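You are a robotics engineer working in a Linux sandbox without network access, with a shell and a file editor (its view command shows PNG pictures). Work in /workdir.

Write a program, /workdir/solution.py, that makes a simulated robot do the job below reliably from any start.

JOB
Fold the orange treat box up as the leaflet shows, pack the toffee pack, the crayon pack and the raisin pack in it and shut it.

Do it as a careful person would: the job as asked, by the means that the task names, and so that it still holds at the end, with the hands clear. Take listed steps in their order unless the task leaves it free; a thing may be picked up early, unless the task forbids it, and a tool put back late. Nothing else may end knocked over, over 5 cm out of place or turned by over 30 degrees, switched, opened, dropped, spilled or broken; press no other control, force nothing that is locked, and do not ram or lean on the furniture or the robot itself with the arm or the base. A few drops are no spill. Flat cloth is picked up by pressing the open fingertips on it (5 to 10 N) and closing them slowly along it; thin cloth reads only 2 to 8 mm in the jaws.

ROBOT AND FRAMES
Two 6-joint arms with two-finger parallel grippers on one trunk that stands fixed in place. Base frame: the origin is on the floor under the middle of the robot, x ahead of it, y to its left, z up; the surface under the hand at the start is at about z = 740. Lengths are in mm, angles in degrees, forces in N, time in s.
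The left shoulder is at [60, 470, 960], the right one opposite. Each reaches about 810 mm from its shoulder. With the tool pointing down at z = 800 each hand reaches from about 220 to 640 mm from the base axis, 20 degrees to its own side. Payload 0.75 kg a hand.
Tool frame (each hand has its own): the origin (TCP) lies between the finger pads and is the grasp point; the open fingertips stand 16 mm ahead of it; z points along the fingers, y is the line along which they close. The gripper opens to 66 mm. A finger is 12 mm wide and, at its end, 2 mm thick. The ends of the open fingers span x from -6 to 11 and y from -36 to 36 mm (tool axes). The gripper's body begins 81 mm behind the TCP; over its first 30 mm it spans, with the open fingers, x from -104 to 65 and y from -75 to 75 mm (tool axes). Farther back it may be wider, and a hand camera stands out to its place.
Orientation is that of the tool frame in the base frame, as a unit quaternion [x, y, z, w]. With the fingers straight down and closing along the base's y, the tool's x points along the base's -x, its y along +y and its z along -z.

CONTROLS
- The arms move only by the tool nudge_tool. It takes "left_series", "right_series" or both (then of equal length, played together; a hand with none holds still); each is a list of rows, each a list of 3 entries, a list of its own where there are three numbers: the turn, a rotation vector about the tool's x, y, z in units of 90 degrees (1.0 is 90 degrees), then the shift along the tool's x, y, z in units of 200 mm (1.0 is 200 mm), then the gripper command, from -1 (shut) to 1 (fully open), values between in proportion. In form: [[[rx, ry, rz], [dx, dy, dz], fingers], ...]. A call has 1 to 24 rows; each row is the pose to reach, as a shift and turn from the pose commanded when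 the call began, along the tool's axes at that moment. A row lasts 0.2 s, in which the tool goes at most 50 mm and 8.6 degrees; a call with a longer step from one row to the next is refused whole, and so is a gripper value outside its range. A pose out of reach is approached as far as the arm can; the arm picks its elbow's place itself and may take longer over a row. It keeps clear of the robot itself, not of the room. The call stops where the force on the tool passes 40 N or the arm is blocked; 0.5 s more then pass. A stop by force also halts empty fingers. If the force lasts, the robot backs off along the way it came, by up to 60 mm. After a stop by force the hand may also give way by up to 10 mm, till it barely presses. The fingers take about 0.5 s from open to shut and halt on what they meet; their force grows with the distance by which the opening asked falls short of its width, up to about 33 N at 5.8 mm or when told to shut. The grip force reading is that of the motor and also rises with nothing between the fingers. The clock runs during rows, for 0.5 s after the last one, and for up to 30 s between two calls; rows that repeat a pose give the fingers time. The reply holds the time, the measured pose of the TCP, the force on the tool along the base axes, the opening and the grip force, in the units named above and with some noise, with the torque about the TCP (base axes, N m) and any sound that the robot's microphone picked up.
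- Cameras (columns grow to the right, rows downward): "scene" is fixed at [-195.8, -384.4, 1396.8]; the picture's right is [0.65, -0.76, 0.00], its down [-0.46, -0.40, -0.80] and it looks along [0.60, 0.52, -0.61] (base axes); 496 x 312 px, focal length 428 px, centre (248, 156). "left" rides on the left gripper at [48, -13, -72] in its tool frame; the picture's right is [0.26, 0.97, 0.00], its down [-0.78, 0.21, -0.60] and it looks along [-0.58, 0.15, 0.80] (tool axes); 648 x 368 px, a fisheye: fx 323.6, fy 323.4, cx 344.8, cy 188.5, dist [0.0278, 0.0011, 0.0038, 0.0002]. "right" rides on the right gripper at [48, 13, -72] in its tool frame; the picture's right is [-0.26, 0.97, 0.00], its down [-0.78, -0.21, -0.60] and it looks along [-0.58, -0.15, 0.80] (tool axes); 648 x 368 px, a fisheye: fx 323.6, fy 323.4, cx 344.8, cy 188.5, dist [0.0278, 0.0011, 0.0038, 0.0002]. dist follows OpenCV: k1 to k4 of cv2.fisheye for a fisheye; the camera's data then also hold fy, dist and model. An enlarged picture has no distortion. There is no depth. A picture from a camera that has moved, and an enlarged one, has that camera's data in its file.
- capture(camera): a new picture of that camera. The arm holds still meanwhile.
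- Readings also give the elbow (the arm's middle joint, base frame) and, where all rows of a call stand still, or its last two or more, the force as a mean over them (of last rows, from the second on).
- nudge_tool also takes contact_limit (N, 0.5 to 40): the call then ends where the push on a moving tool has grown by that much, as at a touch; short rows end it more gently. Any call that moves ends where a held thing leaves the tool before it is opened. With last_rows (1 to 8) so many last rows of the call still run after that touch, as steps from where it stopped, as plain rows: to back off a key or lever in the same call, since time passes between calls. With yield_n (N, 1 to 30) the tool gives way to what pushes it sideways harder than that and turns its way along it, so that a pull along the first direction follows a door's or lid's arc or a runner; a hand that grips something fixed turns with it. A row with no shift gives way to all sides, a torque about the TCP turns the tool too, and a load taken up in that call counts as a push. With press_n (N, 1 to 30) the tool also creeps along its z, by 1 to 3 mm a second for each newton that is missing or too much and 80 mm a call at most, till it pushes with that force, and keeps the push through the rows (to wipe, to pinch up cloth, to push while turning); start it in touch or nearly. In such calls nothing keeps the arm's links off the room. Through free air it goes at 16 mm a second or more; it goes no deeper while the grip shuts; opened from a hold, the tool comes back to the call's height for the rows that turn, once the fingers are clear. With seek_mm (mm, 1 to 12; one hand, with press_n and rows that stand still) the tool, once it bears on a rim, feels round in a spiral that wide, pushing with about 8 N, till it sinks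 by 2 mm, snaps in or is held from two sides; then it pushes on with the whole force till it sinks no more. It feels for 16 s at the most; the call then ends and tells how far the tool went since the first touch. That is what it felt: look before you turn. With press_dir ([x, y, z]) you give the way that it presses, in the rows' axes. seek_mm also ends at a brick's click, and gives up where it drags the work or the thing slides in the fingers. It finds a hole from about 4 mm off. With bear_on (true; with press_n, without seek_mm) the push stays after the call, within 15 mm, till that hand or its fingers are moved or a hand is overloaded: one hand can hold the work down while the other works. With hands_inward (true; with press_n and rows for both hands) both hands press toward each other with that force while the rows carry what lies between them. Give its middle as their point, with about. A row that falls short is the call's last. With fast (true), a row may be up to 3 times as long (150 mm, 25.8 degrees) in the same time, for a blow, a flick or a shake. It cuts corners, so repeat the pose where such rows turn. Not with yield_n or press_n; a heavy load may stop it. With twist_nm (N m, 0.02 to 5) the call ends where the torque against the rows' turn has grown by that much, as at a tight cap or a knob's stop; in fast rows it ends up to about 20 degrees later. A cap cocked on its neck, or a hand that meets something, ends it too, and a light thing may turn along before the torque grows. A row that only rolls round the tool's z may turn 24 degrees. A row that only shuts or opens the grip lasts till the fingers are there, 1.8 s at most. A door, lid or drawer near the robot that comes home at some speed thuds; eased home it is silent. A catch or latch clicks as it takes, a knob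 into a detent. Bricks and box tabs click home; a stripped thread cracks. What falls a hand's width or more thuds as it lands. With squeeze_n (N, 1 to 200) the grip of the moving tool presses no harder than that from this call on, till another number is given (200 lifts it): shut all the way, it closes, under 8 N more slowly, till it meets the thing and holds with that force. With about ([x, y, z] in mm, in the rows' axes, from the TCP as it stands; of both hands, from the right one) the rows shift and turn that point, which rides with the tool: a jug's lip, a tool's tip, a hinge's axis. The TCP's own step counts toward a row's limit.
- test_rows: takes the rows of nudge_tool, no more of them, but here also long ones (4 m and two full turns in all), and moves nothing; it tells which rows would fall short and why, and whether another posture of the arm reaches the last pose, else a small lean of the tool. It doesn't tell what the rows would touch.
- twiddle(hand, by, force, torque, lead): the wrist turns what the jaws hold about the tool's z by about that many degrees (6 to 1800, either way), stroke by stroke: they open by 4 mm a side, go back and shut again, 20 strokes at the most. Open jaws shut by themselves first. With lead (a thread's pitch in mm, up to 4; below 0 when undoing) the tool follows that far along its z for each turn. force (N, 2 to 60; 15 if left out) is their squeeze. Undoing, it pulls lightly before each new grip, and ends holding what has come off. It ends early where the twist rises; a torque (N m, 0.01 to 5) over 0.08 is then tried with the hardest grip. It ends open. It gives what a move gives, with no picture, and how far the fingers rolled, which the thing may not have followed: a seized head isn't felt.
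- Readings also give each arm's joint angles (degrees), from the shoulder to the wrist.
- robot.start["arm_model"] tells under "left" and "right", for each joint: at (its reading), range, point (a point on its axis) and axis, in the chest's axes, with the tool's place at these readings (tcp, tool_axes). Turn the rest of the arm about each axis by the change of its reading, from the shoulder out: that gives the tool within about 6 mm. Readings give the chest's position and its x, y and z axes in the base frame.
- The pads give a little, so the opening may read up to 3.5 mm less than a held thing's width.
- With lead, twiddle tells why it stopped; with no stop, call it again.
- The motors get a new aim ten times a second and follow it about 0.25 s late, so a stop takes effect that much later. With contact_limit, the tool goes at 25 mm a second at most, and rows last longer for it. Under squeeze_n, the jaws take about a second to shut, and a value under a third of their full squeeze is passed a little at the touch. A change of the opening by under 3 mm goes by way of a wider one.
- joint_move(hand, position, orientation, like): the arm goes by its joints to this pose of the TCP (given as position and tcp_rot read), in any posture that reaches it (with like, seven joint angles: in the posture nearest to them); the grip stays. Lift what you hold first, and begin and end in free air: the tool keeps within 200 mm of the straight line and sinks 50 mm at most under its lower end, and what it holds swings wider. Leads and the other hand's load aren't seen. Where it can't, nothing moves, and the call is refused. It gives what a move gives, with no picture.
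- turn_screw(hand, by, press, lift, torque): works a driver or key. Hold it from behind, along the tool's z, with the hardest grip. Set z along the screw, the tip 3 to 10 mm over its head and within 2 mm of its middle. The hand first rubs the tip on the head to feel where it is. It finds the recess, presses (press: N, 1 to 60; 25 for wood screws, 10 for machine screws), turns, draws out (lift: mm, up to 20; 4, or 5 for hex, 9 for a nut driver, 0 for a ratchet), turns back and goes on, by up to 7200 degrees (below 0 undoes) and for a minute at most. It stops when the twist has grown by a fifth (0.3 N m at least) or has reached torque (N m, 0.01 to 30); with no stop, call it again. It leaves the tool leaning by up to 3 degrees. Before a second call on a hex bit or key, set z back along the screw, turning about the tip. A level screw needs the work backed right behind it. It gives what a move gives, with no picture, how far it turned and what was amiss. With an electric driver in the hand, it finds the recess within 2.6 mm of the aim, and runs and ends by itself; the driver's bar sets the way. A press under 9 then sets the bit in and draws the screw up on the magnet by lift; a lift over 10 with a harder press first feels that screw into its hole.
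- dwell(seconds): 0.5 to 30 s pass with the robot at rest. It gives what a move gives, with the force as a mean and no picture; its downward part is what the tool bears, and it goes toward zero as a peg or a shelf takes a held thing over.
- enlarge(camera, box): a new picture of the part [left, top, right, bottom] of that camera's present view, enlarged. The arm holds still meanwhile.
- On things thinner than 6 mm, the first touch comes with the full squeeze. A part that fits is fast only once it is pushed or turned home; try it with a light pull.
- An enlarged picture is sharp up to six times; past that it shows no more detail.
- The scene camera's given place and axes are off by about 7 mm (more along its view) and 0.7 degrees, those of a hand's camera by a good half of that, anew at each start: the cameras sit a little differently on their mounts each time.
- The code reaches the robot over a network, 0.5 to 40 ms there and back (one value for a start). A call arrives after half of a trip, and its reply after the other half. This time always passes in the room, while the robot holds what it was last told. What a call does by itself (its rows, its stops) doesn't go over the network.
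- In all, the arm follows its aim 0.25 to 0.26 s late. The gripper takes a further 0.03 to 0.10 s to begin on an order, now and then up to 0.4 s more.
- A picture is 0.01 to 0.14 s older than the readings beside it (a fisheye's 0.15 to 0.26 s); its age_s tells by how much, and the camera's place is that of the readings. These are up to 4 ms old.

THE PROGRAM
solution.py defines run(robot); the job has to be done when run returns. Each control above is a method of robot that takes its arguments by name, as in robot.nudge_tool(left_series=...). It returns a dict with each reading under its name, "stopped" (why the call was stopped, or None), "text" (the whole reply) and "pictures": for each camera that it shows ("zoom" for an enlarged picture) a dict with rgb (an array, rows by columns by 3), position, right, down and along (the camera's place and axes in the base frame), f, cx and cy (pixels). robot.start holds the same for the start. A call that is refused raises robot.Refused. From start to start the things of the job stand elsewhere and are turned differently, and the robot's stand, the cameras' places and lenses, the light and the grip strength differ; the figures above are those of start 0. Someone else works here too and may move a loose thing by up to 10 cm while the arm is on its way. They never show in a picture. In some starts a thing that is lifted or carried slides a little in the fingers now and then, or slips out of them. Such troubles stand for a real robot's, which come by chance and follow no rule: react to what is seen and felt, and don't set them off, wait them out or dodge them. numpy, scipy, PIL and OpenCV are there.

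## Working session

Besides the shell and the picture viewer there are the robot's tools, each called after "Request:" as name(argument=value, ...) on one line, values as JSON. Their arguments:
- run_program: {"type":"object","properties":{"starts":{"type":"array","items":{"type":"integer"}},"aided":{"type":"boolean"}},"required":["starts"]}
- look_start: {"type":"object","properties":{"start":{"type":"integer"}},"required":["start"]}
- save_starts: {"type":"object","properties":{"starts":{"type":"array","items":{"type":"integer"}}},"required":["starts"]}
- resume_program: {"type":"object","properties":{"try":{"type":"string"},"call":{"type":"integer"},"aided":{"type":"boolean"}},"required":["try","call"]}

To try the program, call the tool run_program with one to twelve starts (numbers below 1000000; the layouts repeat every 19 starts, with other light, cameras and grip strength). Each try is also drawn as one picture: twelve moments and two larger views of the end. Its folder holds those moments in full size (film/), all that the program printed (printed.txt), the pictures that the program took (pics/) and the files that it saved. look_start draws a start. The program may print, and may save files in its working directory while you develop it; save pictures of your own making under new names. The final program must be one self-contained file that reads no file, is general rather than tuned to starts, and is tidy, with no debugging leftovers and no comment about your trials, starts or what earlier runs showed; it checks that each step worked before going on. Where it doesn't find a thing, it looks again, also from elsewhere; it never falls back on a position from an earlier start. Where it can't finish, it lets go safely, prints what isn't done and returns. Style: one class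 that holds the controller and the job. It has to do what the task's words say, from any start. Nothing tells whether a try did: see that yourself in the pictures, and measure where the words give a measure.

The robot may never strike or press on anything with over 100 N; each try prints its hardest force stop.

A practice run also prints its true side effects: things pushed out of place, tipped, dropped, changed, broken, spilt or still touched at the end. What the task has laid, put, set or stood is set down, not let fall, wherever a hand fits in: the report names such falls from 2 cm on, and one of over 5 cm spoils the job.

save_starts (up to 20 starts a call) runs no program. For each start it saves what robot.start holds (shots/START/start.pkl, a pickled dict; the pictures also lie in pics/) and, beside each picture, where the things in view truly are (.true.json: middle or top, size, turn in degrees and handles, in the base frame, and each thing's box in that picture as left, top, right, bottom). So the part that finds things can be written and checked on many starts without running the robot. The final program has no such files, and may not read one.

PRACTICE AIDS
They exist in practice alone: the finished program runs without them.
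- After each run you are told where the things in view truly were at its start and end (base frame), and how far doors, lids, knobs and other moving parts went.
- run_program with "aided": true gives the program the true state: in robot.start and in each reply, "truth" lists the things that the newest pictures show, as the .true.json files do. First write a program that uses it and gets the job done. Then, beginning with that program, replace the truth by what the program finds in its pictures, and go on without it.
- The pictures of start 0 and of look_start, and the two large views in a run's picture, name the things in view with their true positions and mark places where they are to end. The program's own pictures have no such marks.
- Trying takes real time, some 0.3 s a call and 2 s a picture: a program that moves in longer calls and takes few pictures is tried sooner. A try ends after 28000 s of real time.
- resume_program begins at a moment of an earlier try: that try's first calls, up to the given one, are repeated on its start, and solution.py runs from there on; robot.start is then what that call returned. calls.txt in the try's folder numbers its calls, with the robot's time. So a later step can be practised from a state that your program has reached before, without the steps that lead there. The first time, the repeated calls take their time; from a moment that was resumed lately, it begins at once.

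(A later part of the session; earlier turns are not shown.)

```bash
cd /workdir && cat src/m_ctrl.py && cat mock.py && cat b && cat last && cat sh
```

```text
class BoxPacker:
    """Drives both arms and does the job."""

    def __init__(self, robot):
        self.robot = robot
        self.reply = robot.start
        self.arms = {hand: make_arm(robot.start, hand) for hand in HANDS}
        self.origin, self.axes = np.zeros(3), np.eye(3)
        self.options = {}

    # ------------------------------------------------------------------ arms

    def pose(self, hand, aimed=False):
        """Where the middle of the fingertips is (or is aimed), and the tool axes, in the base frame."""
        arm = self.arms[hand]
        place, frame = forward(arm, (arm.goal if aimed else arm.read) + arm.offset)[:2]
        return place + frame @ TIP, frame

    def joints_for(self, hand, tip, frame, near=None):
        """Joint readings that put the fingertips at a pose, or None where it is out of reach."""
        arm = self.arms[hand]
        q = inverse(arm, tip - frame @ TIP, frame, (arm.goal if near is None else near) + arm.offset)
        if q is None or np.any(q - arm.offset < JOINT_LOW) or np.any(q - arm.offset > JOINT_HIGH):
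            return None
        return q - arm.offset

    def take_reply(self, reply):
        self.reply = reply
        for hand, arm in self.arms.items():
            angles = np.radians(reply[hand + "_joint angles"])[JOINTS]
            frame = Rotation.from_quat(reply[hand + "_tcp_rot"]).as_matrix()
            q = inverse(arm, np.array(reply[hand + "_position"]), frame, angles)
            arm.read = angles if q is None else q

    def send(self, tracks):
        """Plays, for each hand, an equally long list of (joint command, opening)."""
        count = len(next(iter(tracks.values())))
        before = {hand: self.arms[hand].sent for hand in tracks}
        rows = []
        for k in range(count):
            parts = 1
            for hand, track in tracks.items():
                a, b = (forward(self.arms[hand], q) for q in (before[hand], track[k][0]))
                size = max(np.linalg.norm(a[0] - b[0]) / 46, np.linalg.norm(rotvec(a[1].T @ b[1])) / 0.14)
                parts = max(parts, int(np.ceil(size)))
            for part in range(1, parts + 1):
                rows.append({hand: (before[hand] + (track[k][0] - before[hand]) * part / parts, track[k][1])
                             for hand, track in tracks.items()})
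            before = {hand: track[k][0] for hand, track in tracks.items()}
        for first in range(0, len(rows), 24):
            batch, series = rows[first:first + 24], {}
            for hand in tracks:
                arm = self.arms[hand]
                p0, r0 = forward(arm, arm.sent)[:2]
                series[hand + "_series"] = [
                    [(rotvec(r0.T @ r) / (np.pi / 2)).tolist(), (r0.T @ (p - p0) / 200).tolist(), 2 * width / FULL - 1]
                    for (p, r, _, _), width in ((forward(arm, row[hand][0]), row[hand][1]) for row in batch)]
            self.take_reply(self.robot.nudge_tool(**series, **self.options))
            self.options = {}
            stopped = self.reply["stopped"] or ("out of reach" if "out of reach" in self.reply["text"] else "")
            for hand in tracks:
                arm = self.arms[hand]
                arm.sent, arm.width = batch[-1][hand]
                if stopped:
                    arm.sent = arm.read.copy()
            if "left the tool" in stopped:
                done = first + int(re.search(r"row (\d+)", stopped).group(1)) - 1
                return self.send({hand: [row[hand] for row in rows[done:]] for hand in tracks})
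            if stopped:
                for hand in tracks:
                    self.arms[hand].goal = self.arms[hand].read.copy()
                raise GiveUp("a move was cut short: " + stopped)

    def follow(self, paths, hold=0, free=True):
        """Follows lists of (joint readings, opening), leading each joint by what friction holds it back."""
        count = max(len(path) for path in paths.values()) + hold
        tracks, runs = {}, {}
        for hand, path in paths.items():
            arm = self.arms[hand]
            at, command, run, track = arm.read.copy(), arm.sent - arm.lead, np.zeros(6), []
            for k in range(count):
                q, width = path[min(k, len(path) - 1)]
                step = q - at
                moves = np.abs(step) > np.radians(0.03)
                command = np.where(moves, q - np.where(step > 0, arm.lag[1], arm.lag[0]), command)
                run = np.where(moves, np.where(run * step > 0, run + step, step), run)
                at = np.where(moves, q, at)
                arm.lead = arm.extra + (deflection(arm, q, arm.push) if arm.push.any() else 0)
                track.append((command + arm.lead, width))
            arm.goal, tracks[hand], runs[hand] = path[-1][0], track, run
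        self.send(tracks)
        if free and hold:
            for hand, run in runs.items():
                arm = self.arms[hand]
                for j in np.flatnonzero(np.abs(run) > np.radians(0.1)):
                    side = int(run[j] > 0)
                    arm.lag[side, j] += 0.6 * (arm.read[j] - arm.sent[j] - arm.lag[side, j])
                arm.lag = np.clip(arm.lag, JOINT_LAG - LAG_SPREAD, JOINT_LAG + LAG_SPREAD)

    def plan(self, hand, poses, step=8.0):
        """Joint path along straight lines through poses (tip, frame, opening) of the base frame."""
        arm = self.arms[hand]
        tip, frame = self.pose(hand, aimed=True)
        q, width, path = arm.goal, arm.width, []
        for to_tip, to_frame, to_width in poses:
            to_width = width if to_width is None else to_width
            twist = rotvec(frame.T @ to_frame)
            parts = int(max(1, np.ceil(np.linalg.norm(to_tip - tip) / step),
                            np.ceil(np.degrees(np.linalg.norm(twist)) / min(7.0, step / 2))))
            for t in np.arange(1, parts + 1) / parts:
                q = self.joints_for(hand, tip + (to_tip - tip) * t, frame @ rot(twist * t), q)
                if q is None:
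                    raise GiveUp("the %s hand cannot reach %s" % (hand, np.round(to_tip)))
                path.append((q, width + (to_width - width) * t))
            tip, frame, width = to_tip, to_frame, to_width
        return path

    def settle(self, hands, within=0.8, tries=3):
        """Corrects hands in free air until their fingertips are where they are aimed."""
        for _ in range(tries):
            late = [hand for hand in hands
                    if np.linalg.norm(self.pose(hand)[0] - self.pose(hand, aimed=True)[0]) > within]
            if not late:
                return
            self.follow({hand: [(self.arms[hand].goal, self.arms[hand].width)] for hand in late}, hold=1)

    def insist(self, hands, tries=2):
        """Leans harder on what holds the hands back from where they are aimed."""
        for _ in range(tries):
            for hand in hands:
                arm = self.arms[hand]
                arm.extra = np.clip(arm.extra + (arm.goal - arm.read) * SOFT_JOINTS, -0.14, 0.14)
            self.follow({hand: [(self.arms[hand].goal, self.arms[hand].width)] for hand in hands}, hold=1, free=False)

    def posture(self, hand, tip, frame):
        """Joint readings for a pose with the wrist not flipped, or None."""
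        arm = self.arms[hand]
        for roll, twist in ((0, 0), (1.4, 0), (-1.4, 0), (0, 2), (0, -2), (1.4, 2), (1.4, -2), (-1.4, 2), (-1.4, -2)):
            q = inverse(arm, tip - frame @ TIP, frame, np.array([arm.rest[0], 0.6, 1.6, roll, 1.0, twist]))
            if q is not None:
                q = (q - arm.offset + np.pi) % (2 * np.pi) - np.pi
                if q[4] > 0 and np.all(q > JOINT_LOW) and np.all(q < JOINT_HIGH):
                    return q
        return None

    def travel(self, hand, point, frame, width=None):
        """Goes by the joints, through free air, to a pose of the box's frame."""
        arm = self.arms[hand]
        q = self.posture(hand, self.to_base(point), self.axes @ frame)
        if q is None:
            raise GiveUp("the %s hand cannot reach %s" % (hand, np.round(self.to_base(point))))
        parts = 1 + int(np.abs(q - arm.goal).max() / 0.13)
        width = arm.width if width is None else width
        self.follow({hand: [(arm.goal + (q - arm.goal) * (k + 1) / parts, width) for k in range(parts)]})

    def press(self, hand, force):
        """Bears down on what the fingertips touch, without sliding, until the hand is moved again."""
        arm = self.arms[hand]
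        lead = deflection(arm, arm.read, -force * UP)
        slack = (arm.lag[0] - arm.lag[1]) / 2
        command = arm.read - arm.lag.mean(0) + lead + np.clip(lead, -slack, slack)
        arm.goal = arm.read.copy()
        self.send({hand: [(arm.sent + (command - arm.sent) * t, arm.width) for t in (0.5, 1.0)]})

    def to_base(self, point):
        return self.origin + self.axes @ np.asarray(point, float)

    def to_box(self, point):
        return (np.asarray(point, float) - self.origin) @ self.axes

    def go(self, step=8.0, hold=0, free=False, exact=False, **routes):
        """Moves hands together through waypoints (point, frame, opening) given in the box's frame."""
        paths = {}
        for hand, route in routes.items():
            frame, poses = self.pose(hand, aimed=True)[1], []
            for point, *more in route:
                frame = self.axes @ more[0] if more and more[0] is not None else frame
                poses.append((self.to_base(point), frame, more[1] if len(more) > 1 else None))
            paths[hand] = self.plan(hand, poses, step)
        self.follow(paths, hold=max(hold, int(exact)), free=free or exact)
        if exact:
            self.settle(list(routes))
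import sys,pickle,json,runpy,os,copy,numpy as np
from scipy.spatial.transform import Rotation as Rot
GAP=float(os.environ.get('GAP',20))
class Mock:
    class Refused(Exception): pass
    def __init__(s,G,n,state=None):
        s.G=G; s.start=pickle.load(open(f'/workdir/shots/{n}/start.pkl','rb')); T={}
        for c in ['scene','left','right']:
            for t in json.load(open(f'/workdir/shots/{n}/pics/000_{c}.true.json'))['things']: T[t['name']]=t
        s.start['truth']=list(T.values()); s.t=0; s.calls=0; s.pics=0
        s.arms={h:G['make_arm'](s.start,h) for h in('left','right')}; s.q={h:a.rest.copy() for h,a in s.arms.items()}; s.c=copy.deepcopy(s.q); s.w={h:66 for h in s.q}
        s.qlog=[]; s.off={h:np.zeros(6) for h in s.q}
    def sync(s,dev):
        for h,a in dev.arms.items(): s.q[h]=a.read.copy(); s.c[h]=a.sent.copy(); s.off[h]=a.offset
    def nudge_tool(s,**kw):
        G=s.G
        H=[h for h in s.q if kw.get(h+'_series') is not None]; base={h:G['forward'](s.arms[h],s.c[h])[:2] for h in H}
        n=len(kw[H[0]+'_series']); assert 1<=n<=24; gaps=[]; low=plat=buck=999
        for k in range(n):
            for h in H:
                r,d,g=kw[h+'_series'][k]; a=s.arms[h]; p0,r0=base[h]
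                assert -1<=g<=1
                s.c[h]=G['inverse'](a,p0+r0@np.array(d)*200,r0@G['rot'](np.array(r)*np.pi/2),s.c[h]); s.w[h]=(g+1)*33
                s.q[h]=np.clip(s.q[h],s.c[h]+G['JOINT_LAG'][1],s.c[h]+G['JOINT_LAG'][0])
                s.qlog.append((h,s.q[h].copy()))
            for h in H:
                p,r,J,_=G['forward'](s.arms[h],s.c[h]+s.off[h]); P=G['block_points'](G['HAND_BLOCKS'])@r.T+p
                low=min(low,P[:,2].min()-740); plat=min(plat,np.maximum(P[:,0]-160,P[:,2]-830).min())
                F=J[4]+np.linspace(0,1,8)[:,None]*(J[2]-J[4]); buck=min(buck,np.maximum(430-P[:,1],P[:,2]-885).min(),np.maximum(430-F[:,1],F[:,2]-885).min()-35)
            gaps.append(G['arm_gap'](s.arms,{h:s.c[h]+s.off[h] for h in s.c},s.w))
        if min(gaps)<GAP: print('   GAP call',s.calls+1,np.round(gaps).astype(int))
        if low<-6 or plat<12 or buck<0: print('   ROOM call',s.calls+1,'table %.0f platform %.0f bucket %.0f'%(low,plat,buck))
        s.t+=n*.2+.5; s.calls+=1
        return s.reply()
    def joint_move(s,hand,position,orientation,like):
        s.c[hand]=np.radians(np.delete(like,2)); s.q[hand]=s.c[hand].copy(); s.t+=3; s.calls+=1; return s.reply()
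    def reply(s):
        o=dict(stopped=None,text='t: 0',t=round(s.t,1),truth=s.start['truth'])
        for h,q in s.q.items():
            p,r=s.G['forward'](s.arms[h],q)[:2]
            o[h+'_position']=p; o[h+'_tcp_rot']=Rot.from_matrix(r).as_quat(); o[h+'_joint angles']=np.insert(np.degrees(q),2,0); o[h+'_wrist_force']=[0,0,0]; o[h+'_wrist_torque']=[0,0,0]; o[h+'_grip_width']=s.w[h]; o[h+'_gripper_force']=0
        return o
    def dwell(s,seconds): s.t+=seconds; return s.reply()
    def capture(s,camera): s.pics+=1; return dict(text='taken',stopped=None,pictures={camera:s.start['pictures'][camera]})
    def enlarge(s,camera,box): s.pics+=1; return dict(text='taken',stopped=None,pictures={'zoom':s.start['pictures'][camera]})
if __name__=='__main__':
    os.makedirs('/tmp/m',exist_ok=True); os.chdir('/tmp/m')
    G=runpy.run_path('/workdir/solution.py')
    m=Mock(G,int(sys.argv[1]) if len(sys.argv)>1 else 5)
    G['run'](m)
    print('mock ok t=%.0f calls=%d pics=%d'%(m.t,m.calls,m.pics))
    for h in m.q:
        Q=np.degrees([q for k,q in m.qlog if k==h])
        if len(Q): print(h,Q.min(0).round(),Q.max(0).round())
#!/bin/bash
cd /workdir; cat src/*.py dev.py $1 > solution.py; python3 -m py_compile solution.py
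#!/bin/bash
ls -d /workdir/runs/* | tail -1
#!/bin/bash
cut -c1-235 $(/workdir/last)/printed.txt | sed 's/ [lr][fb]e=89//g; s/ [lr]o=[89][09]//g; s/ lt=80//; s/ li=9[89]//; s/ rt=87//; s/ ri=92//' | tail -${1:-40}
```

```bash
cd /workdir && sed -n 1,330p dev.py
```

```text
import pickle, os, copy
np.set_printoptions(precision=1, suppress=True, linewidth=200)
SHORT={'front wall':'F','back wall':'B','lid':'LID','tuck flap':'TK','left front ear':'lfe','right front ear':'rfe','left back ear':'lbe','right back ear':'rbe','left outer wall':'lo','left wall top':'lt','left inner wall':'li','right outer wall':'ro','right wall top':'rt','right inner wall':'ri','left lid wing':'lw','right lid wing':'rw'}
class Spy:
    def __init__(s, robot): s.r=robot; s.n=0; s.start=robot.start; s.Refused=robot.Refused; s.truth=robot.start.get('truth'); s.T={}; s.note(robot.start)
    def note(s,r):
        if r.get('truth'):
            s.truth=r['truth']
            for t in r['truth']: s.T[t['name']]=t
    def __getattr__(s,k):
        f=getattr(s.r,k)
        def g(**kw):
            r=f(**kw); s.n+=1; s.note(r)
            odd=[l for l in r['text'].split('\n') if not l.startswith(('t:','left_','right_','chest','taken','left joints allow','right joints allow','truth'))]
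            if odd and k!='enlarge': print('   !',s.n,' | '.join(odd)[:200])
            return r
        return g
class Dev(BoxPacker):
    def __init__(s, robot, state=None):
        spy=Spy(robot)
        if state:
            d=pickle.load(open(state,'rb')); spy.n=d.pop('n'); s.__dict__.update(d); s.robot=spy
            for a in s.arms.values(): a.__dict__.setdefault('extra',np.zeros(6))
            if type(robot).__name__=='Mock': robot.sync(s)
        else: super().__init__(spy)
    def mark(s,name):
        d={k:v for k,v in s.__dict__.items() if k!='robot'}; d['n']=s.robot.n; d.setdefault('scene',s.robot.start.get('pictures',{}).get('scene'))
        pickle.dump(d,open(name+'.pkl','wb')); print('MARK',name,'call',s.robot.n,'t',s.reply['t'])
    def true_box(s):
        b=s.robot.T['orange treat box']; s.origin=np.array([b['centre'][0],b['centre'][1],TABLE]); s.axes=turn(UP,b['yaw']+90)
    def cal5(s):
        s.arms['left'].offset=np.radians([-2.65,-0.68,0.64,6.6,0.58,-1.16]); s.arms['right'].offset=np.radians([.18,-.16,.23,.32,-.86,-2.93])
        s.arms['left'].mount=np.array([6.22,.09,-1.58,.003,-.005,0]); s.arms['right'].mount=np.array([-4.84,-4.71,9.6,.003,.002,0])
    def say(s,tag='',hands=HANDS):
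        o='%d %s'%(s.robot.n,tag)
        for h in hands:
            p=s.to_box(s.pose(h)[0]); o+=' %s%s e%s'%(h[0].upper(),p,p-s.to_box(s.pose(h,True)[0]))
        T={t['name']:t for t in s.robot.truth or []}
        b=T.get('orange treat box')
        if b: o+=' box%s %.0f t%s'%(s.to_box(b['centre']).round(),b['yaw']+90-np.degrees(np.arctan2(s.axes[1,0],s.axes[0,0])),b['tilt'])
        o+=' '+' '.join('%s=%.0f'%(v,T['orange treat box '+k]['now']) for k,v in SHORT.items() if 'orange treat box '+k in T and abs(T['orange treat box '+k]['now'])>2.5)
        for k,nm,e in (('back wall','back ear',1),('front wall','front ear',-1),('lid','lid wing',1)):
            if 'orange treat box '+k in T: continue
            for sd,sg in (('left',1),('right',-1)):
                t=T.get('orange treat box %s %s'%(sd,nm))
                if t:
                    a=np.array(t['axis'])@s.axes*sg*e; v=np.degrees(np.arctan2(a[2],a[0]*e))
                    if abs(v)>1.5: o+=' %s~%.0f'%(SHORT[k],v)
                    break
        print(o)
    def shot(s,r=150,at=(30,0,30)):
        p=getattr(s,'scene',None) or s.robot.start['pictures']['scene']
        s.scene=p; d=s.to_base(at)-p['position']; z=d@p['along']; u=p['cx']+p['f']*(d@p['right'])/z; v=p['cy']+p['f']*(d@p['down'])/z; w=p['f']*r/z
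        s.robot.enlarge(camera='scene',box=[int(max(0,u-w*1.4)),int(max(0,v-w*.88)),int(min(496,u+w*1.4)),int(min(312,v+w*.88))])
    def probe(s,h,tip,frame,n=24):
        a=s.arms[h]; p0,r0=forward(a,a.sent)[:2]; p=np.array(tip,float)-frame@TIP
        if type(s.robot.r).__name__=='Mock': return
        rows=[[(rotvec(r0.T@frame)*k/n/(np.pi/2)).tolist(),(r0.T@(p-p0)*k/n/200).tolist(),1] for k in range(1,n+1)]
        print('probe from',p0+r0@TIP,'to',tip,s.robot.r.test_rows(**{h+'_series':rows})['text'][:170].replace('\n',' ')); s.robot.n+=1
def fin(p,R,w=66):
    y=R[:,1]*np.sign(R[2,1]); return np.array(p,float)+y*w/2
MOCK=lambda c: type(c.robot.r).__name__=='Mock'
def pin(a,out,facing,tilt,w,g=None):
    R=attitude(facing,tilt,out); d=heading(out)*np.cos(np.radians(tilt))+UP*np.sin(np.radians(tilt))
    return (np.array(a,float)+d*w/2,R,w if g is None else g)
def rep(c,t,h): c.say(t+' F%s w%.1f'%(np.round(c.reply[h+'_wrist_force']).astype(int),c.reply[h+'_grip_width']),[h])
def pinch(c,h,xy,out,facing,push=12,sq=8,top=45):
    a=lambda z:(xy[0],xy[1],z); G=lambda *r,**k:c.go(**k,**{h:list(r)})
    G(pin(a(60),out,facing,-2.6,66),pin(a(10),out,facing,-2.6,66),step=30,exact=True)
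    G(pin(a(3),out,facing,-2.6,66),step=3,hold=1); G(pin(a(3),out,facing,-2.6,60),step=3,hold=1)
    c.arms[h].push=-push*UP*(not MOCK(c)); G(pin(a(3.5),out,facing,-2.6,60),step=3)
    c.options=dict(squeeze_n=sq); G(pin(a(3.5),out,facing,-2.6,57,40),step=6,hold=1); rep(c,'squeeze',h)
    G(*[pin(a(3.5+t/25),out,facing,t,57.5-t*t/420,36) for t in np.linspace(0,top,10)],step=12); rep(c,'tilted',h)
    c.arms[h].push=np.zeros(3); w=57.5-top*top/420
    G(pin(a(9),out,facing,top,w,36),pin(a(12),out,facing,top,66,66),step=6,hold=1)
    G(pin(a(60),out,facing,top*.6,66,66),step=20); rep(c,'away',h)
def arc(hinge,out,r,deg,off=0):
    a=np.radians(deg); u=heading(out)*np.cos(a)+UP*np.sin(a); n=heading(out)*np.sin(a)-UP*np.cos(a)
    return np.array(hinge,float)+u*r+n*off
def drag(c,h,goal,th,at=(0,20),force=10):
    G=lambda *r,**k:c.go(**k,**{h:list(r)}); A=attitude(0)
    G(((*at,60),A,66),((*at,10),),step=30,exact=True); G(((*at,4),),step=3,hold=1)
    c.arms[h].push=-force*UP*(not MOCK(c)); G(((*at,3),),step=3); rep(c,"pressed",h)
    p=c.to_box(c.pose(h)[0]); p[2]=3
    c.origin=np.array([*goal,TABLE]); c.axes=turn(UP,th)
    G((p,A),step=6,hold=1); rep(c,'dragged',h)
    c.arms[h].push=np.zeros(3); G((p+[0,0,4],),(p+[0,0,50],),step=10); rep(c,'up',h)
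    if not MOCK(c): c.true_box()
def hold(c,h,xy,A,force=12,via=(),w=66):
    G=lambda *r,**k:c.go(**k,**{h:list(r)})
    G(*via,((*xy,70),A,w),((*xy,11),),step=30,exact=True); G(((*xy,4),),step=3,hold=1); c.press(h,force)
def unhold(c,h,up=70):
    p=c.to_box(c.pose(h)[0]); c.go(step=15,**{h:[(p+[0,0,6],),(p+[0,0,up],)]})
def wallpath(P,out,lo,hi,r=37):
    return [(arc(P,out,48,a)-[0,0,12] if a<=70 else arc(P,out,r,a,3),) for a in list(np.arange(lo,hi,8))+[hi]]
def pinch2(c,h,edge,out,facing,push=15,sq=10,top=40):
    xy=np.array(edge)-heading(out)[:2]*61.5
    a=lambda z:(xy[0],xy[1],z); G=lambda *r,**k:c.go(**k,**{h:list(r)})
    G(pin(a(60),out,facing,-2.6,66),pin(a(10),out,facing,-2.6,66),step=30,exact=True)
    G(pin(a(3),out,facing,-2.6,66),step=3,hold=1); G(pin(a(3),out,facing,-2.6,57),step=2,hold=1); rep(c,'closed',h)
    c.arms[h].push=-push*UP*(not MOCK(c)); G(pin(a(3.5),out,facing,-2.6,57),step=3)
    c.options=dict(squeeze_n=sq); G(pin(a(3.5),out,facing,-2.6,55,40),step=6,hold=1); rep(c,'squeeze',h)
    w0=55 if MOCK(c) else c.reply[h+'_grip_width']
    G(*[pin(a(3.5+t/25),out,facing,t,w0-t*t/450,40) for t in np.linspace(0,top,10)],step=12,hold=3); rep(c,'tilted',h)
    c.arms[h].push=np.zeros(3); w=w0-top*top/450
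    G(pin(a(8),out,facing,top,w,40),pin(a(10),out,facing,top,66,66),step=6,hold=1)
    G(pin(a(60),out,facing,top*.6,66,66),step=20); rep(c,'away',h)
def fork(e,sg,phi,L=48,az=0,s0=25,u0=29,back=12,up=1):
    """tip point and frame for holding the ear of wall e on side sg."""
    p=np.radians(phi); Lr=np.radians(L); a=np.radians(az)
    h=np.array([e*np.cos(p),0,np.sin(p)]); n=np.array([-e*np.sin(p),0,np.cos(p)]); Y=np.array([0,sg,0.])
    d=(-Y*np.cos(a)+np.array([np.sin(a),0,0]))*np.sin(Lr)-UP*np.cos(Lr); b=np.arctan((d@n)/(d@Y))
    u=Y*np.cos(b)+n*np.sin(b); m=-Y*np.sin(b)+n*np.cos(b)
    x=np.cross(m,d)
    if x@h*up>0: x,m=-x,-m
    return np.array([e*51.5,sg*80,1.5])+s0*h+u0*u+d*back, np.c_[x,m,d]
def crank(c,e,top=170,h='left',dwell=0):
    fk=lambda a:fork(e,1,a,np.interp(a,(0,60,120,170),(45,38,38,45)),np.interp(a,(60,140),(0,-14*(e<0))),up=-1)
    p,A=fk(0)
    if e<0: c.go(step=30,left=[((20,130,130),)])
    c.go(step=30,left=[((p[0],125,100),A,16),((p[0],134,50),)])
    c.go(step=20,exact=True,left=[((p[0],134,16),)])
    c.go(step=4,hold=1,left=[(p+[0,17,3],),(p+[0,2,4],)]); rep(c,'in',h)
    c.options=dict(squeeze_n=200); c.go(step=5,hold=2,left=[(p+[0,0,2],A,0)]); rep(c,'grip',h)
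    for lo,hi in ((10,60),(70,120),(130,top)):
        c.go(step=14,hold=1,left=[fk(a) for a in np.arange(lo,hi+1,5)]); rep(c,'to %d'%hi,h)
    if dwell: c.take_reply(c.robot.dwell(seconds=dwell)); rep(c,'dwelt',h)
    c.go(step=14,hold=1,left=[fk(a) for a in range(140,79,-10)])
    p,A=fk(80); c.go(step=10,hold=3,left=[(p,A,30)])
    c.go(step=15,left=[(p+[0,4,10],),(p+[12*(e>0),22,70],),(p+[18*(e>0),28,110],)]); rep(c,'off',h)
def ang(c,k,d):
    t=c.robot.T.get('orange treat box '+{v:k for k,v in SHORT.items()}[k]); return d if MOCK(c) or not t else t['now']
def ear(c,e,sg,phi,top=170,r=33,s=11):
    h=HANDS[sg<0]; G=lambda *r,**k:c.go(**k,**{h:list(r)})
    A=attitude(*{(1,1):(178,44,-56),(-1,1):(167,41,-104),(1,-1):(-21,28,32),(-1,-1):(-38,24,94)}[e,sg])
    p=np.radians(phi); hh=np.array([e*np.cos(p),0,np.sin(p)]); n=np.array([-e*np.sin(p),0,np.cos(p)]); Y=np.array([0,sg,0.])
    def P(a,more=0):
        a=np.radians(a); u=Y*np.cos(a)+n*np.sin(a); o=Y*np.sin(a)-n*np.cos(a)
        q=np.array([e*51.5,sg*80,1.5])+s*hh+r*u+o*(1.5+5.5*abs(o@A[:,0])+2*abs(o@A[:,1])+more); q[2]=max(q[2],16); return q
    q=P(0,26); c.travel(h,(e*30,sg*155,110),A,0); G((q*[1,0,0]+[0,sg*160,50],),(q*[1,0,0]+[0,sg*145,20],),step=30,exact=True)
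    G((q,),step=15)
    for lo,hi in ((0,90),(100,140),(150,top)):
        G(*[(P(a),) for a in range(lo,hi+1,10)],step=8,hold=1); rep(c,'ear %d'%hi,h)
    G(*[(P(a),) for a in range(160,59,-20)],step=12); G((P(60)+[0,sg*25,50],),(P(60)+[0,sg*30,100],),step=20); rep(c,'off',h)

def roll1(c,sg,edge=16):
    h=HANDS[sg<0]; G=lambda *r,**k:c.go(**k,**{h:list(r)}); A=attitude(0,30,0); Y=np.array([0,sg,0.]); w=60
    def B(y,z): return (np.array([0,sg*(y-w/2),z]),A,w)
    c.travel(h,(0,sg*150,110),A,w)
    ze=1.5+51.5*np.sin(np.radians(edge)); G(B(200,50),B(200,max(ze-8,7)),step=20,exact=True)
    a0=np.degrees(np.arctan2(ze-1.5,106))
    def E(a,over): a=np.radians(a); return B(83.2+106*np.cos(a)-over,1.5+106*np.sin(a)-8)
    G(E(a0,0),E(a0,8),step=4,hold=1); rep(c,'touch',h)
    for lo,hi in ((12,30),(36,60),(66,90)):
        G(*[E(a,8-a/12) for a in range(lo,hi+1,6)],step=12,hold=1); rep(c,'lift %d'%hi,h)
def inner(sg,a1,a2,r,off=0):
    return on_panel({'left outer':a1,'left top':a2/2,'left inner':a2/2},'left inner',(0,139+r,-off))*[1,sg,1]
def roll2(c,sg):
    h=HANDS[sg<0]; G=lambda *r,**k:c.go(**k,**{h:list(r)}); Y=np.array([0,sg,0.]); w=60
    G(*[(inner(sg,90,a,np.interp(a,(0,90),(42,36)))-Y*(w/2+1)+UP*2.6*a/90,None,w) for a in range(10,91,10)],step=8,hold=1); rep(c,'over',h)
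    p=inner(sg,90,90,36)+UP*2.6
    G(*[(p-Y*(v/2+1),None,v) for v in (45,30,15,0)],(p,None,0),step=8,hold=1); rep(c,'shut',h)
    def S(a,r=34,b=86):
        p=inner(sg,90,a,r)+UP*2.6; ya=p[1]*sg+(1 if a<150 else 0); return (np.array([0,sg*(ya+b)/2,p[2]]),None,b-ya)
    G(*[(p+Y*v/2,None,v) for v in (12,24,36,48)],step=8,hold=1); rep(c,'open',h)
    for lo,hi in ((100,130),(140,160),(170,180)):
        G(*[S(a,b=np.interp(a,(90,120),(92,86))) for a in range(lo,hi+1,10)],step=6,hold=1); rep(c,'roll %d'%hi,h)
    G((S(180)[0],None,0),hold=3); rep(c,'squeezed',h)
    G((S(180)[0],None,40),hold=3); rep(c,'let go',h)
    G((S(180)[0]+[-40,0,70],),step=15); rep(c,'off',h)
def roll3(c,sg):
    h=HANDS[sg<0]; G=lambda *r,**k:c.go(**k,**{h:list(r)})
    def S(ya,z,yb=None):
        yb=ya+46 if yb is None else yb; return (np.array([0,sg*(ya+yb)/2,z+2.6]),None,yb-ya)
    G(S(0,82,60),step=10); G(S(30,105,90),S(90,115),S(170,105),step=20,hold=1); rep(c,'back',h)
    G(S(180,50),step=20); G(S(140,54),S(100,66),S(72,76),S(54,70,102),step=8,hold=1); rep(c,'up',h)
    G(S(46,58,100),S(44,42,98),step=6,hold=1); rep(c,'over',h)
    G(S(48,35,90),S(54,29,87),step=6,hold=1); rep(c,'roll',h)
    G(S(62,24,86),step=6,hold=1); rep(c,'roll',h)
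    G(S(73,21,86),step=5,hold=1); rep(c,'roll',h)
    p=S(75,21,85)[0]
    G((p,None,0),hold=3); rep(c,'squeezed',h); c.mark('squeezed')
    G((p,None,40),hold=3); rep(c,'let go',h)
def wallin(c,e,top=88):
    h='left'; G=lambda *r,**k:c.go(**k,**{h:list(r)})
    A=attitude(170,42,-100); c.travel(h,(e*60,160,110),A,0)
    x=lambda a:e*(51.5+36/np.tan(np.radians(a))+7.5)
    G(((e*(120 if e>0 else 92),150,60),),((e*(120 if e>0 else 92),90,40),),step=25)
    G(((x(60),62,36),),((x(top),62,36),),step=8,hold=1); rep(c,'wall in',h)
    G(((e*80,75,40),),((e*(115 if e>0 else 85),130,70),),((e*(115 if e>0 else 85),160,110),),step=20); rep(c,'off',h)
def roll4(c,sg):
    h=HANDS[sg<0]; G=lambda *r,**k:c.go(**k,**{h:list(r)}); Y=np.array([0,sg,0.])
    def Bp(y,z): return (np.array([0,sg*(y-30),z+2.6]),None,60)
    G(Bp(70,88),Bp(56,74),Bp(50,58),step=8,hold=1); rep(c,'over',h)
    G(Bp(56,74),Bp(75,90),Bp(110,112),step=12)
    def S(ya,z,yb=None):
        yb=ya+46 if yb is None else yb; return (np.array([0,sg*(ya+yb)/2,z+2.6]),None,yb-ya)
    G(S(80,118),S(160,112),step=20,hold=1); rep(c,'back',h)
    G(S(165,66),step=20); G(S(128,76),S(100,86),S(74,86),step=8,hold=1); rep(c,'up',h)
    G(S(60,74,108),S(54,58,104),step=6,hold=1); rep(c,'over',h)
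    G(S(53,42,100),step=6,hold=1); rep(c,'roll',h)
    G(S(56,31,92),step=6,hold=1); rep(c,'roll',h)
    G(S(64,23,87),step=6,hold=1); rep(c,'roll',h)
    G(S(73,21,86),step=5,hold=1); rep(c,'roll',h)
    p=S(75,21,85)[0]
    G((p,None,0),hold=3); rep(c,'squeezed',h); c.mark('squeezed')
    G((p,None,40),hold=3); rep(c,'let go',h)
def wallin2(c,e,sg,top=88):
    h=HANDS[sg<0]; G=lambda *r,**k:c.go(**k,**{h:list(r)})
    if e>0:
        c.travel(h,(80,sg*165,130),attitude(0,38,-sg*85),0); x=lambda a:51.5+95/np.tan(np.radians(a))+7.5
        G(((125,sg*150,100),),((125,sg*88,90),),step=25); G(((x(top),sg*88,95),),step=10,hold=1); rep(c,'wall in',h)
        G(((100,sg*100,95),),((100,sg*150,120),),step=20)
    else:
        c.travel(h,(-70,sg*110,110),attitude(0,20,-sg*70),0); x=lambda a:-(51.5+36/np.tan(np.radians(a))+7.5)
        G(((-92,sg*70,70),),((-92,sg*62,36),),step=25); G(((x(top),sg*62,36),),step=8,hold=1); rep(c,'wall in',h)
        G(((-85,sg*62,40),),((-85,sg*90,110),),step=20)
    rep(c,'off',h)
def lift(c,sg):
    h=HANDS[sg<0]; G=lambda *r,**k:c.go(**k,**{h:list(r)}); A=attitude(0,30,0); w=60
    def B(y,z): return (np.array([0,sg*(y-w/2),z]),A,w)
    c.travel(h,(0,sg*150,110),A,w)
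    A=attitude(0,30,0); A=turn((1,0,0),-sg*6)@A
    B=lambda y,z:(np.array([0,sg*y,z])+A[:,1]*np.sign(A[1,1])*(-sg*w/2),A,w)
    G(B(198,50),B(198,10),step=20,exact=True); G(B(198,3.5),step=3,hold=1); rep(c,'down',h)
    G(B(190,3.5),B(180,3.5),step=3,hold=1); rep(c,'touch',h)
    def E(a,over): a=np.radians(a); return B(83.2+107*np.cos(a)-over,max(3.5,1.5+107*np.sin(a)-min(8,a*40)))
    for lo,hi in ((3,12),(15,30),(36,60),(66,90)):
        G(*[E(a,10-a/9) for a in range(lo,hi+1,3)],step=12,hold=1); rep(c,'lift %d'%hi,h)
def over(c,sg):
    h=HANDS[sg<0]; G=lambda *r,**k:c.go(**k,**{h:list(r)}); A=attitude(0,30,0)
    def Bp(y,z): return (np.array([0,sg*(y-30),z+2.6]),A,60)
    G(Bp(84,84),Bp(70,76),step=8,hold=1); rep(c,'over',h)
    G(Bp(58,64),Bp(53,52),step=8,hold=1); rep(c,'over',h)
    G(Bp(56,70),Bp(75,90),Bp(110,112),step=12)
    G(Bp(140,118),Bp(215,112),step=20,hold=1); rep(c,'back',h)
def roll5(c,sg):
    h=HANDS[sg<0]; G=lambda *r,**k:c.go(**k,**{h:list(r)})
    def S(ya,z,yb=None):
        yb=ya+46 if yb is None else yb; return (np.array([0,sg*(ya+yb)/2,z+2.6]),attitude(0,30,0),yb-ya)
    G(S(165,100),S(165,62),step=20); G(S(135,70),S(105,80),S(76,80),step=8,hold=1); rep(c,'up',h)
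    G(S(58,70,108),S(50,56,104),step=6,hold=1); rep(c,'over',h)
    G(S(48,40,98),step=6,hold=1); rep(c,'roll',h)
    G(S(52,28,90),step=6,hold=1); rep(c,'roll',h)
    G(S(62,20,87),step=6,hold=1); rep(c,'roll',h)
    G(S(73,17,86),step=5,hold=1); rep(c,'roll',h)
    p=S(75,17,85)[0]
    G((p,None,0),hold=3); rep(c,'squeezed',h); c.mark('squeezed')
    G((p,None,40),hold=3); rep(c,'let go',h)
def roll6(c,sg):
    h=HANDS[sg<0]; G=lambda *r,**k:c.go(**k,**{h:list(r)})
    def S(ya,z,yb=None):
        yb=ya+46 if yb is None else yb; return (np.array([0,sg*(ya+yb)/2,z+2.6]),attitude(0,30,0),yb-ya)
    def P(f,th): c.arms[h].push=c.axes@np.array([0,-sg*np.cos(np.radians(th)),-np.sin(np.radians(th))])*f*(not MOCK(c))
    G(S(165,100),S(165,62),step=20); G(S(135,70),S(105,80),S(76,80),step=8)
    P(4,70); G(S(58,70,108),S(48,56,104),step=6,hold=1); rep(c,'over',h)
    P(5,105); G(S(45,42,104),step=6,hold=1); rep(c,'roll',h)
    P(5,120); G(S(47,32,102),step=6,hold=1); rep(c,'roll',h); c.mark('half')
    G(S(50,29,90),step=6,hold=1); rep(c,'roll',h)
    P(3,90); G(S(58,22,86),step=6,hold=1); rep(c,'roll',h)
    G(S(66,18,86),step=6,hold=1); rep(c,'roll',h)
    G(S(73,17,86),step=5,hold=1); rep(c,'roll',h)
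    p=S(75,17,85)[0]
    G((p,None,0),hold=3); rep(c,'squeezed',h); c.mark('squeezed'); P(0,0)
    G((p,None,40),hold=3); rep(c,'let go',h)

def earpress(c,sg,f=12):
    h=HANDS[sg<0]; G=lambda *r,**k:c.go(**k,**{h:list(r)}); A=attitude(-sg*90,60,-sg*90)
    c.travel(h,(0,sg*120,110),A,42); G(((0,sg*68,62),),step=20,exact=True); G(((0,sg*68,49),),step=4,hold=1); rep(c,'on ears',h)
    c.arms[h].push=-f*UP*(not MOCK(c)); G(((0,sg*68,46),None,38),((0,sg*68,38),None,12),step=1.5,hold=2); rep(c,'pressed',h)
def lift2(c,sg):
    h=HANDS[sg<0]; G=lambda *r,**k:c.go(**k,**{h:list(r)}); w=60; A=attitude(0,30,0)
    B=lambda y,z:(np.array([0,sg*(y-w/2),z+2.6]),A,w)
    G(B(200,60),B(200,6),step=20,exact=True); G(B(181,6),step=4,hold=1); rep(c,'touch',h)
    def E(a,over,below): a=np.radians(a); return B(83.2+105*np.cos(a)-over,1.5+105*np.sin(a)-below)
    for lo,hi in ((12,30),(33,60),(63,90)):
        G(*[E(a,np.interp(a,(12,40,90),(7,10,2)),np.interp(a,(12,40,90),(15,15,22))) for a in range(lo,hi+1,3)],step=12,hold=1); rep(c,'lift %d'%hi,h)

def roll7(c,sg):
    h=HANDS[sg<0]; G=lambda *r,**k:c.go(**k,**{h:list(r)}); o=HANDS[sg>0]
    def S(ya,z,yb=None):
        yb=ya+46 if yb is None else yb; return (np.array([0,sg*(ya+yb)/2,z+2.6]),attitude(0,30,0),yb-ya)
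    G(S(165,100),S(165,62),step=20); G(S(135,70),S(105,80),S(76,80),step=8)
    G(S(56,68,108),S(46,54,104),step=6,hold=1); rep(c,'over',h)
    G(S(46,38,104),S(52,27,100),step=6,hold=1); rep(c,'roll',h); c.mark('half')
    G(S(58,22,88),step=6,hold=1); rep(c,'roll',h); rep(c,'other',o)
    p=S(75,19,85)[0]
    G((p,None,0),step=20,hold=4); rep(c,'squeezed',h); rep(c,'other',o); c.mark('squeezed')
    G((p,None,40),step=20,hold=3); rep(c,'let go',h)
def roll8(c,sg):
    h=HANDS[sg<0]; G=lambda *r,**k:c.go(**k,**{h:list(r)}); o=HANDS[sg>0]
    def S(ya,z,yb=None):
        yb=ya+46 if yb is None else yb; return (np.array([0,sg*(ya+yb)/2,z+2.6]),attitude(0,30,0),yb-ya)
    G(S(165,100),S(165,54),step=20); G(S(135,56),S(110,68),S(88,73),S(72,70),step=8,hold=1); rep(c,'up',h)
    G(S(62,60),S(58,50),step=6,hold=1); rep(c,'over',h)
    G(S(58,38,104),step=6,hold=1); rep(c,'roll',h)
    G(S(59,26,100),step=6,hold=1); rep(c,'roll',h); c.mark('half')
    G(S(61,20,88),step=6,hold=1); rep(c,'roll',h)
    p=S(75,17,85)[0]
    G((p,None,0),step=20,hold=4); rep(c,'squeezed',h); c.mark('squeezed')
    G((p,None,40),step=20,hold=3); rep(c,'let go',h)
def lift1(c,sg):
    h=HANDS[sg<0]; G=lambda *r,**k:c.go(**k,**{h:list(r)}); A=attitude(0,30,0); w=60
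    c.travel(h,(0,sg*150,110),A,w)
    A=turn((1,0,0),-sg*6)@A
    B=lambda y,z:(np.array([0,sg*y,z])+A[:,1]*np.sign(A[1,1])*(-sg*w/2),A,w)
    G(B(198,50),B(198,10),step=20,exact=True); G(B(198,3.5),step=3,hold=1)
    G(B(190,3.5),B(180,3.5),step=3,hold=1); rep(c,'touch',h)
    def E(a,over): a=np.radians(a); return B(83.2+107*np.cos(a)-over,max(3.5,1.5+107*np.sin(a)-min(8,a*40)))
    G(*[E(a,10+a/5) for a in range(3,31,3)],step=12,hold=1); rep(c,'lift',h)
    G(B(205,50),step=12,hold=1); rep(c,'back',h)
def side(c,sg,mk='',leave=None):
    h=HANDS[sg<0]; G=lambda *r,**k:c.go(**k,**{h:list(r)}); A0=attitude(0,30,0)
    def S(ya,z,w=0,tilt=0):
        lean=np.interp(tilt,(10,18),(30,0)); A=turn((1,0,0),-sg*tilt)@attitude(0,lean,0); return (np.array([0,sg*ya,z+5.2*np.sin(np.radians(lean))])+A[:,1]*np.sign(A[1,1])*sg*w/2,A,w)
    c.travel(h,(0,sg*170,110),S(0,0,0,18)[1],0)
    G(S(200,50,0,18),S(200,8,0,18),step=20,exact=True); G(S(200,1,0,18),step=3,hold=1)
    G(S(192,1,0,18),S(182,1,0,18),step=3,hold=1); rep(c,'touch',h)
    def E(a,over,below,*k): a=np.radians(a); return S(85.2+107*np.cos(a)-over,1.5+107*np.sin(a)-below,*k)
    G(*[E(a,10+a/5,min(10,a*.9),0,18) for a in range(3,31,3)],step=12,hold=1); rep(c,'lift',h)
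    G(S(205,45,0,18),S(203,5,0,18),step=12,hold=1); rep(c,'back',h)
    G(S(183,5,0,18),step=4,hold=1); rep(c,'touch',h)
    for lo,hi in ((12,30),(33,60),(63,87)):
        G(*[E(a,np.interp(a,(12,40,90),(9,12,4)),np.interp(a,(12,40,90),(16,17,24)),np.interp(a,(60,87),(0,46)),np.interp(a,(30,60,87),(18,15,10))) for a in range(lo,hi+1,3)],step=12,hold=1); rep(c,'lift %d'%hi,h)
    c.mark(mk+'up'); side2(c,sg,mk,leave)
def side2(c,sg,mk='',leave=None):
    h=HANDS[sg<0]; G=lambda *r,**k:c.go(**k,**{h:list(r)}); A0=attitude(0,30,0)
    def S(ya,z,w=0,tilt=0):
```

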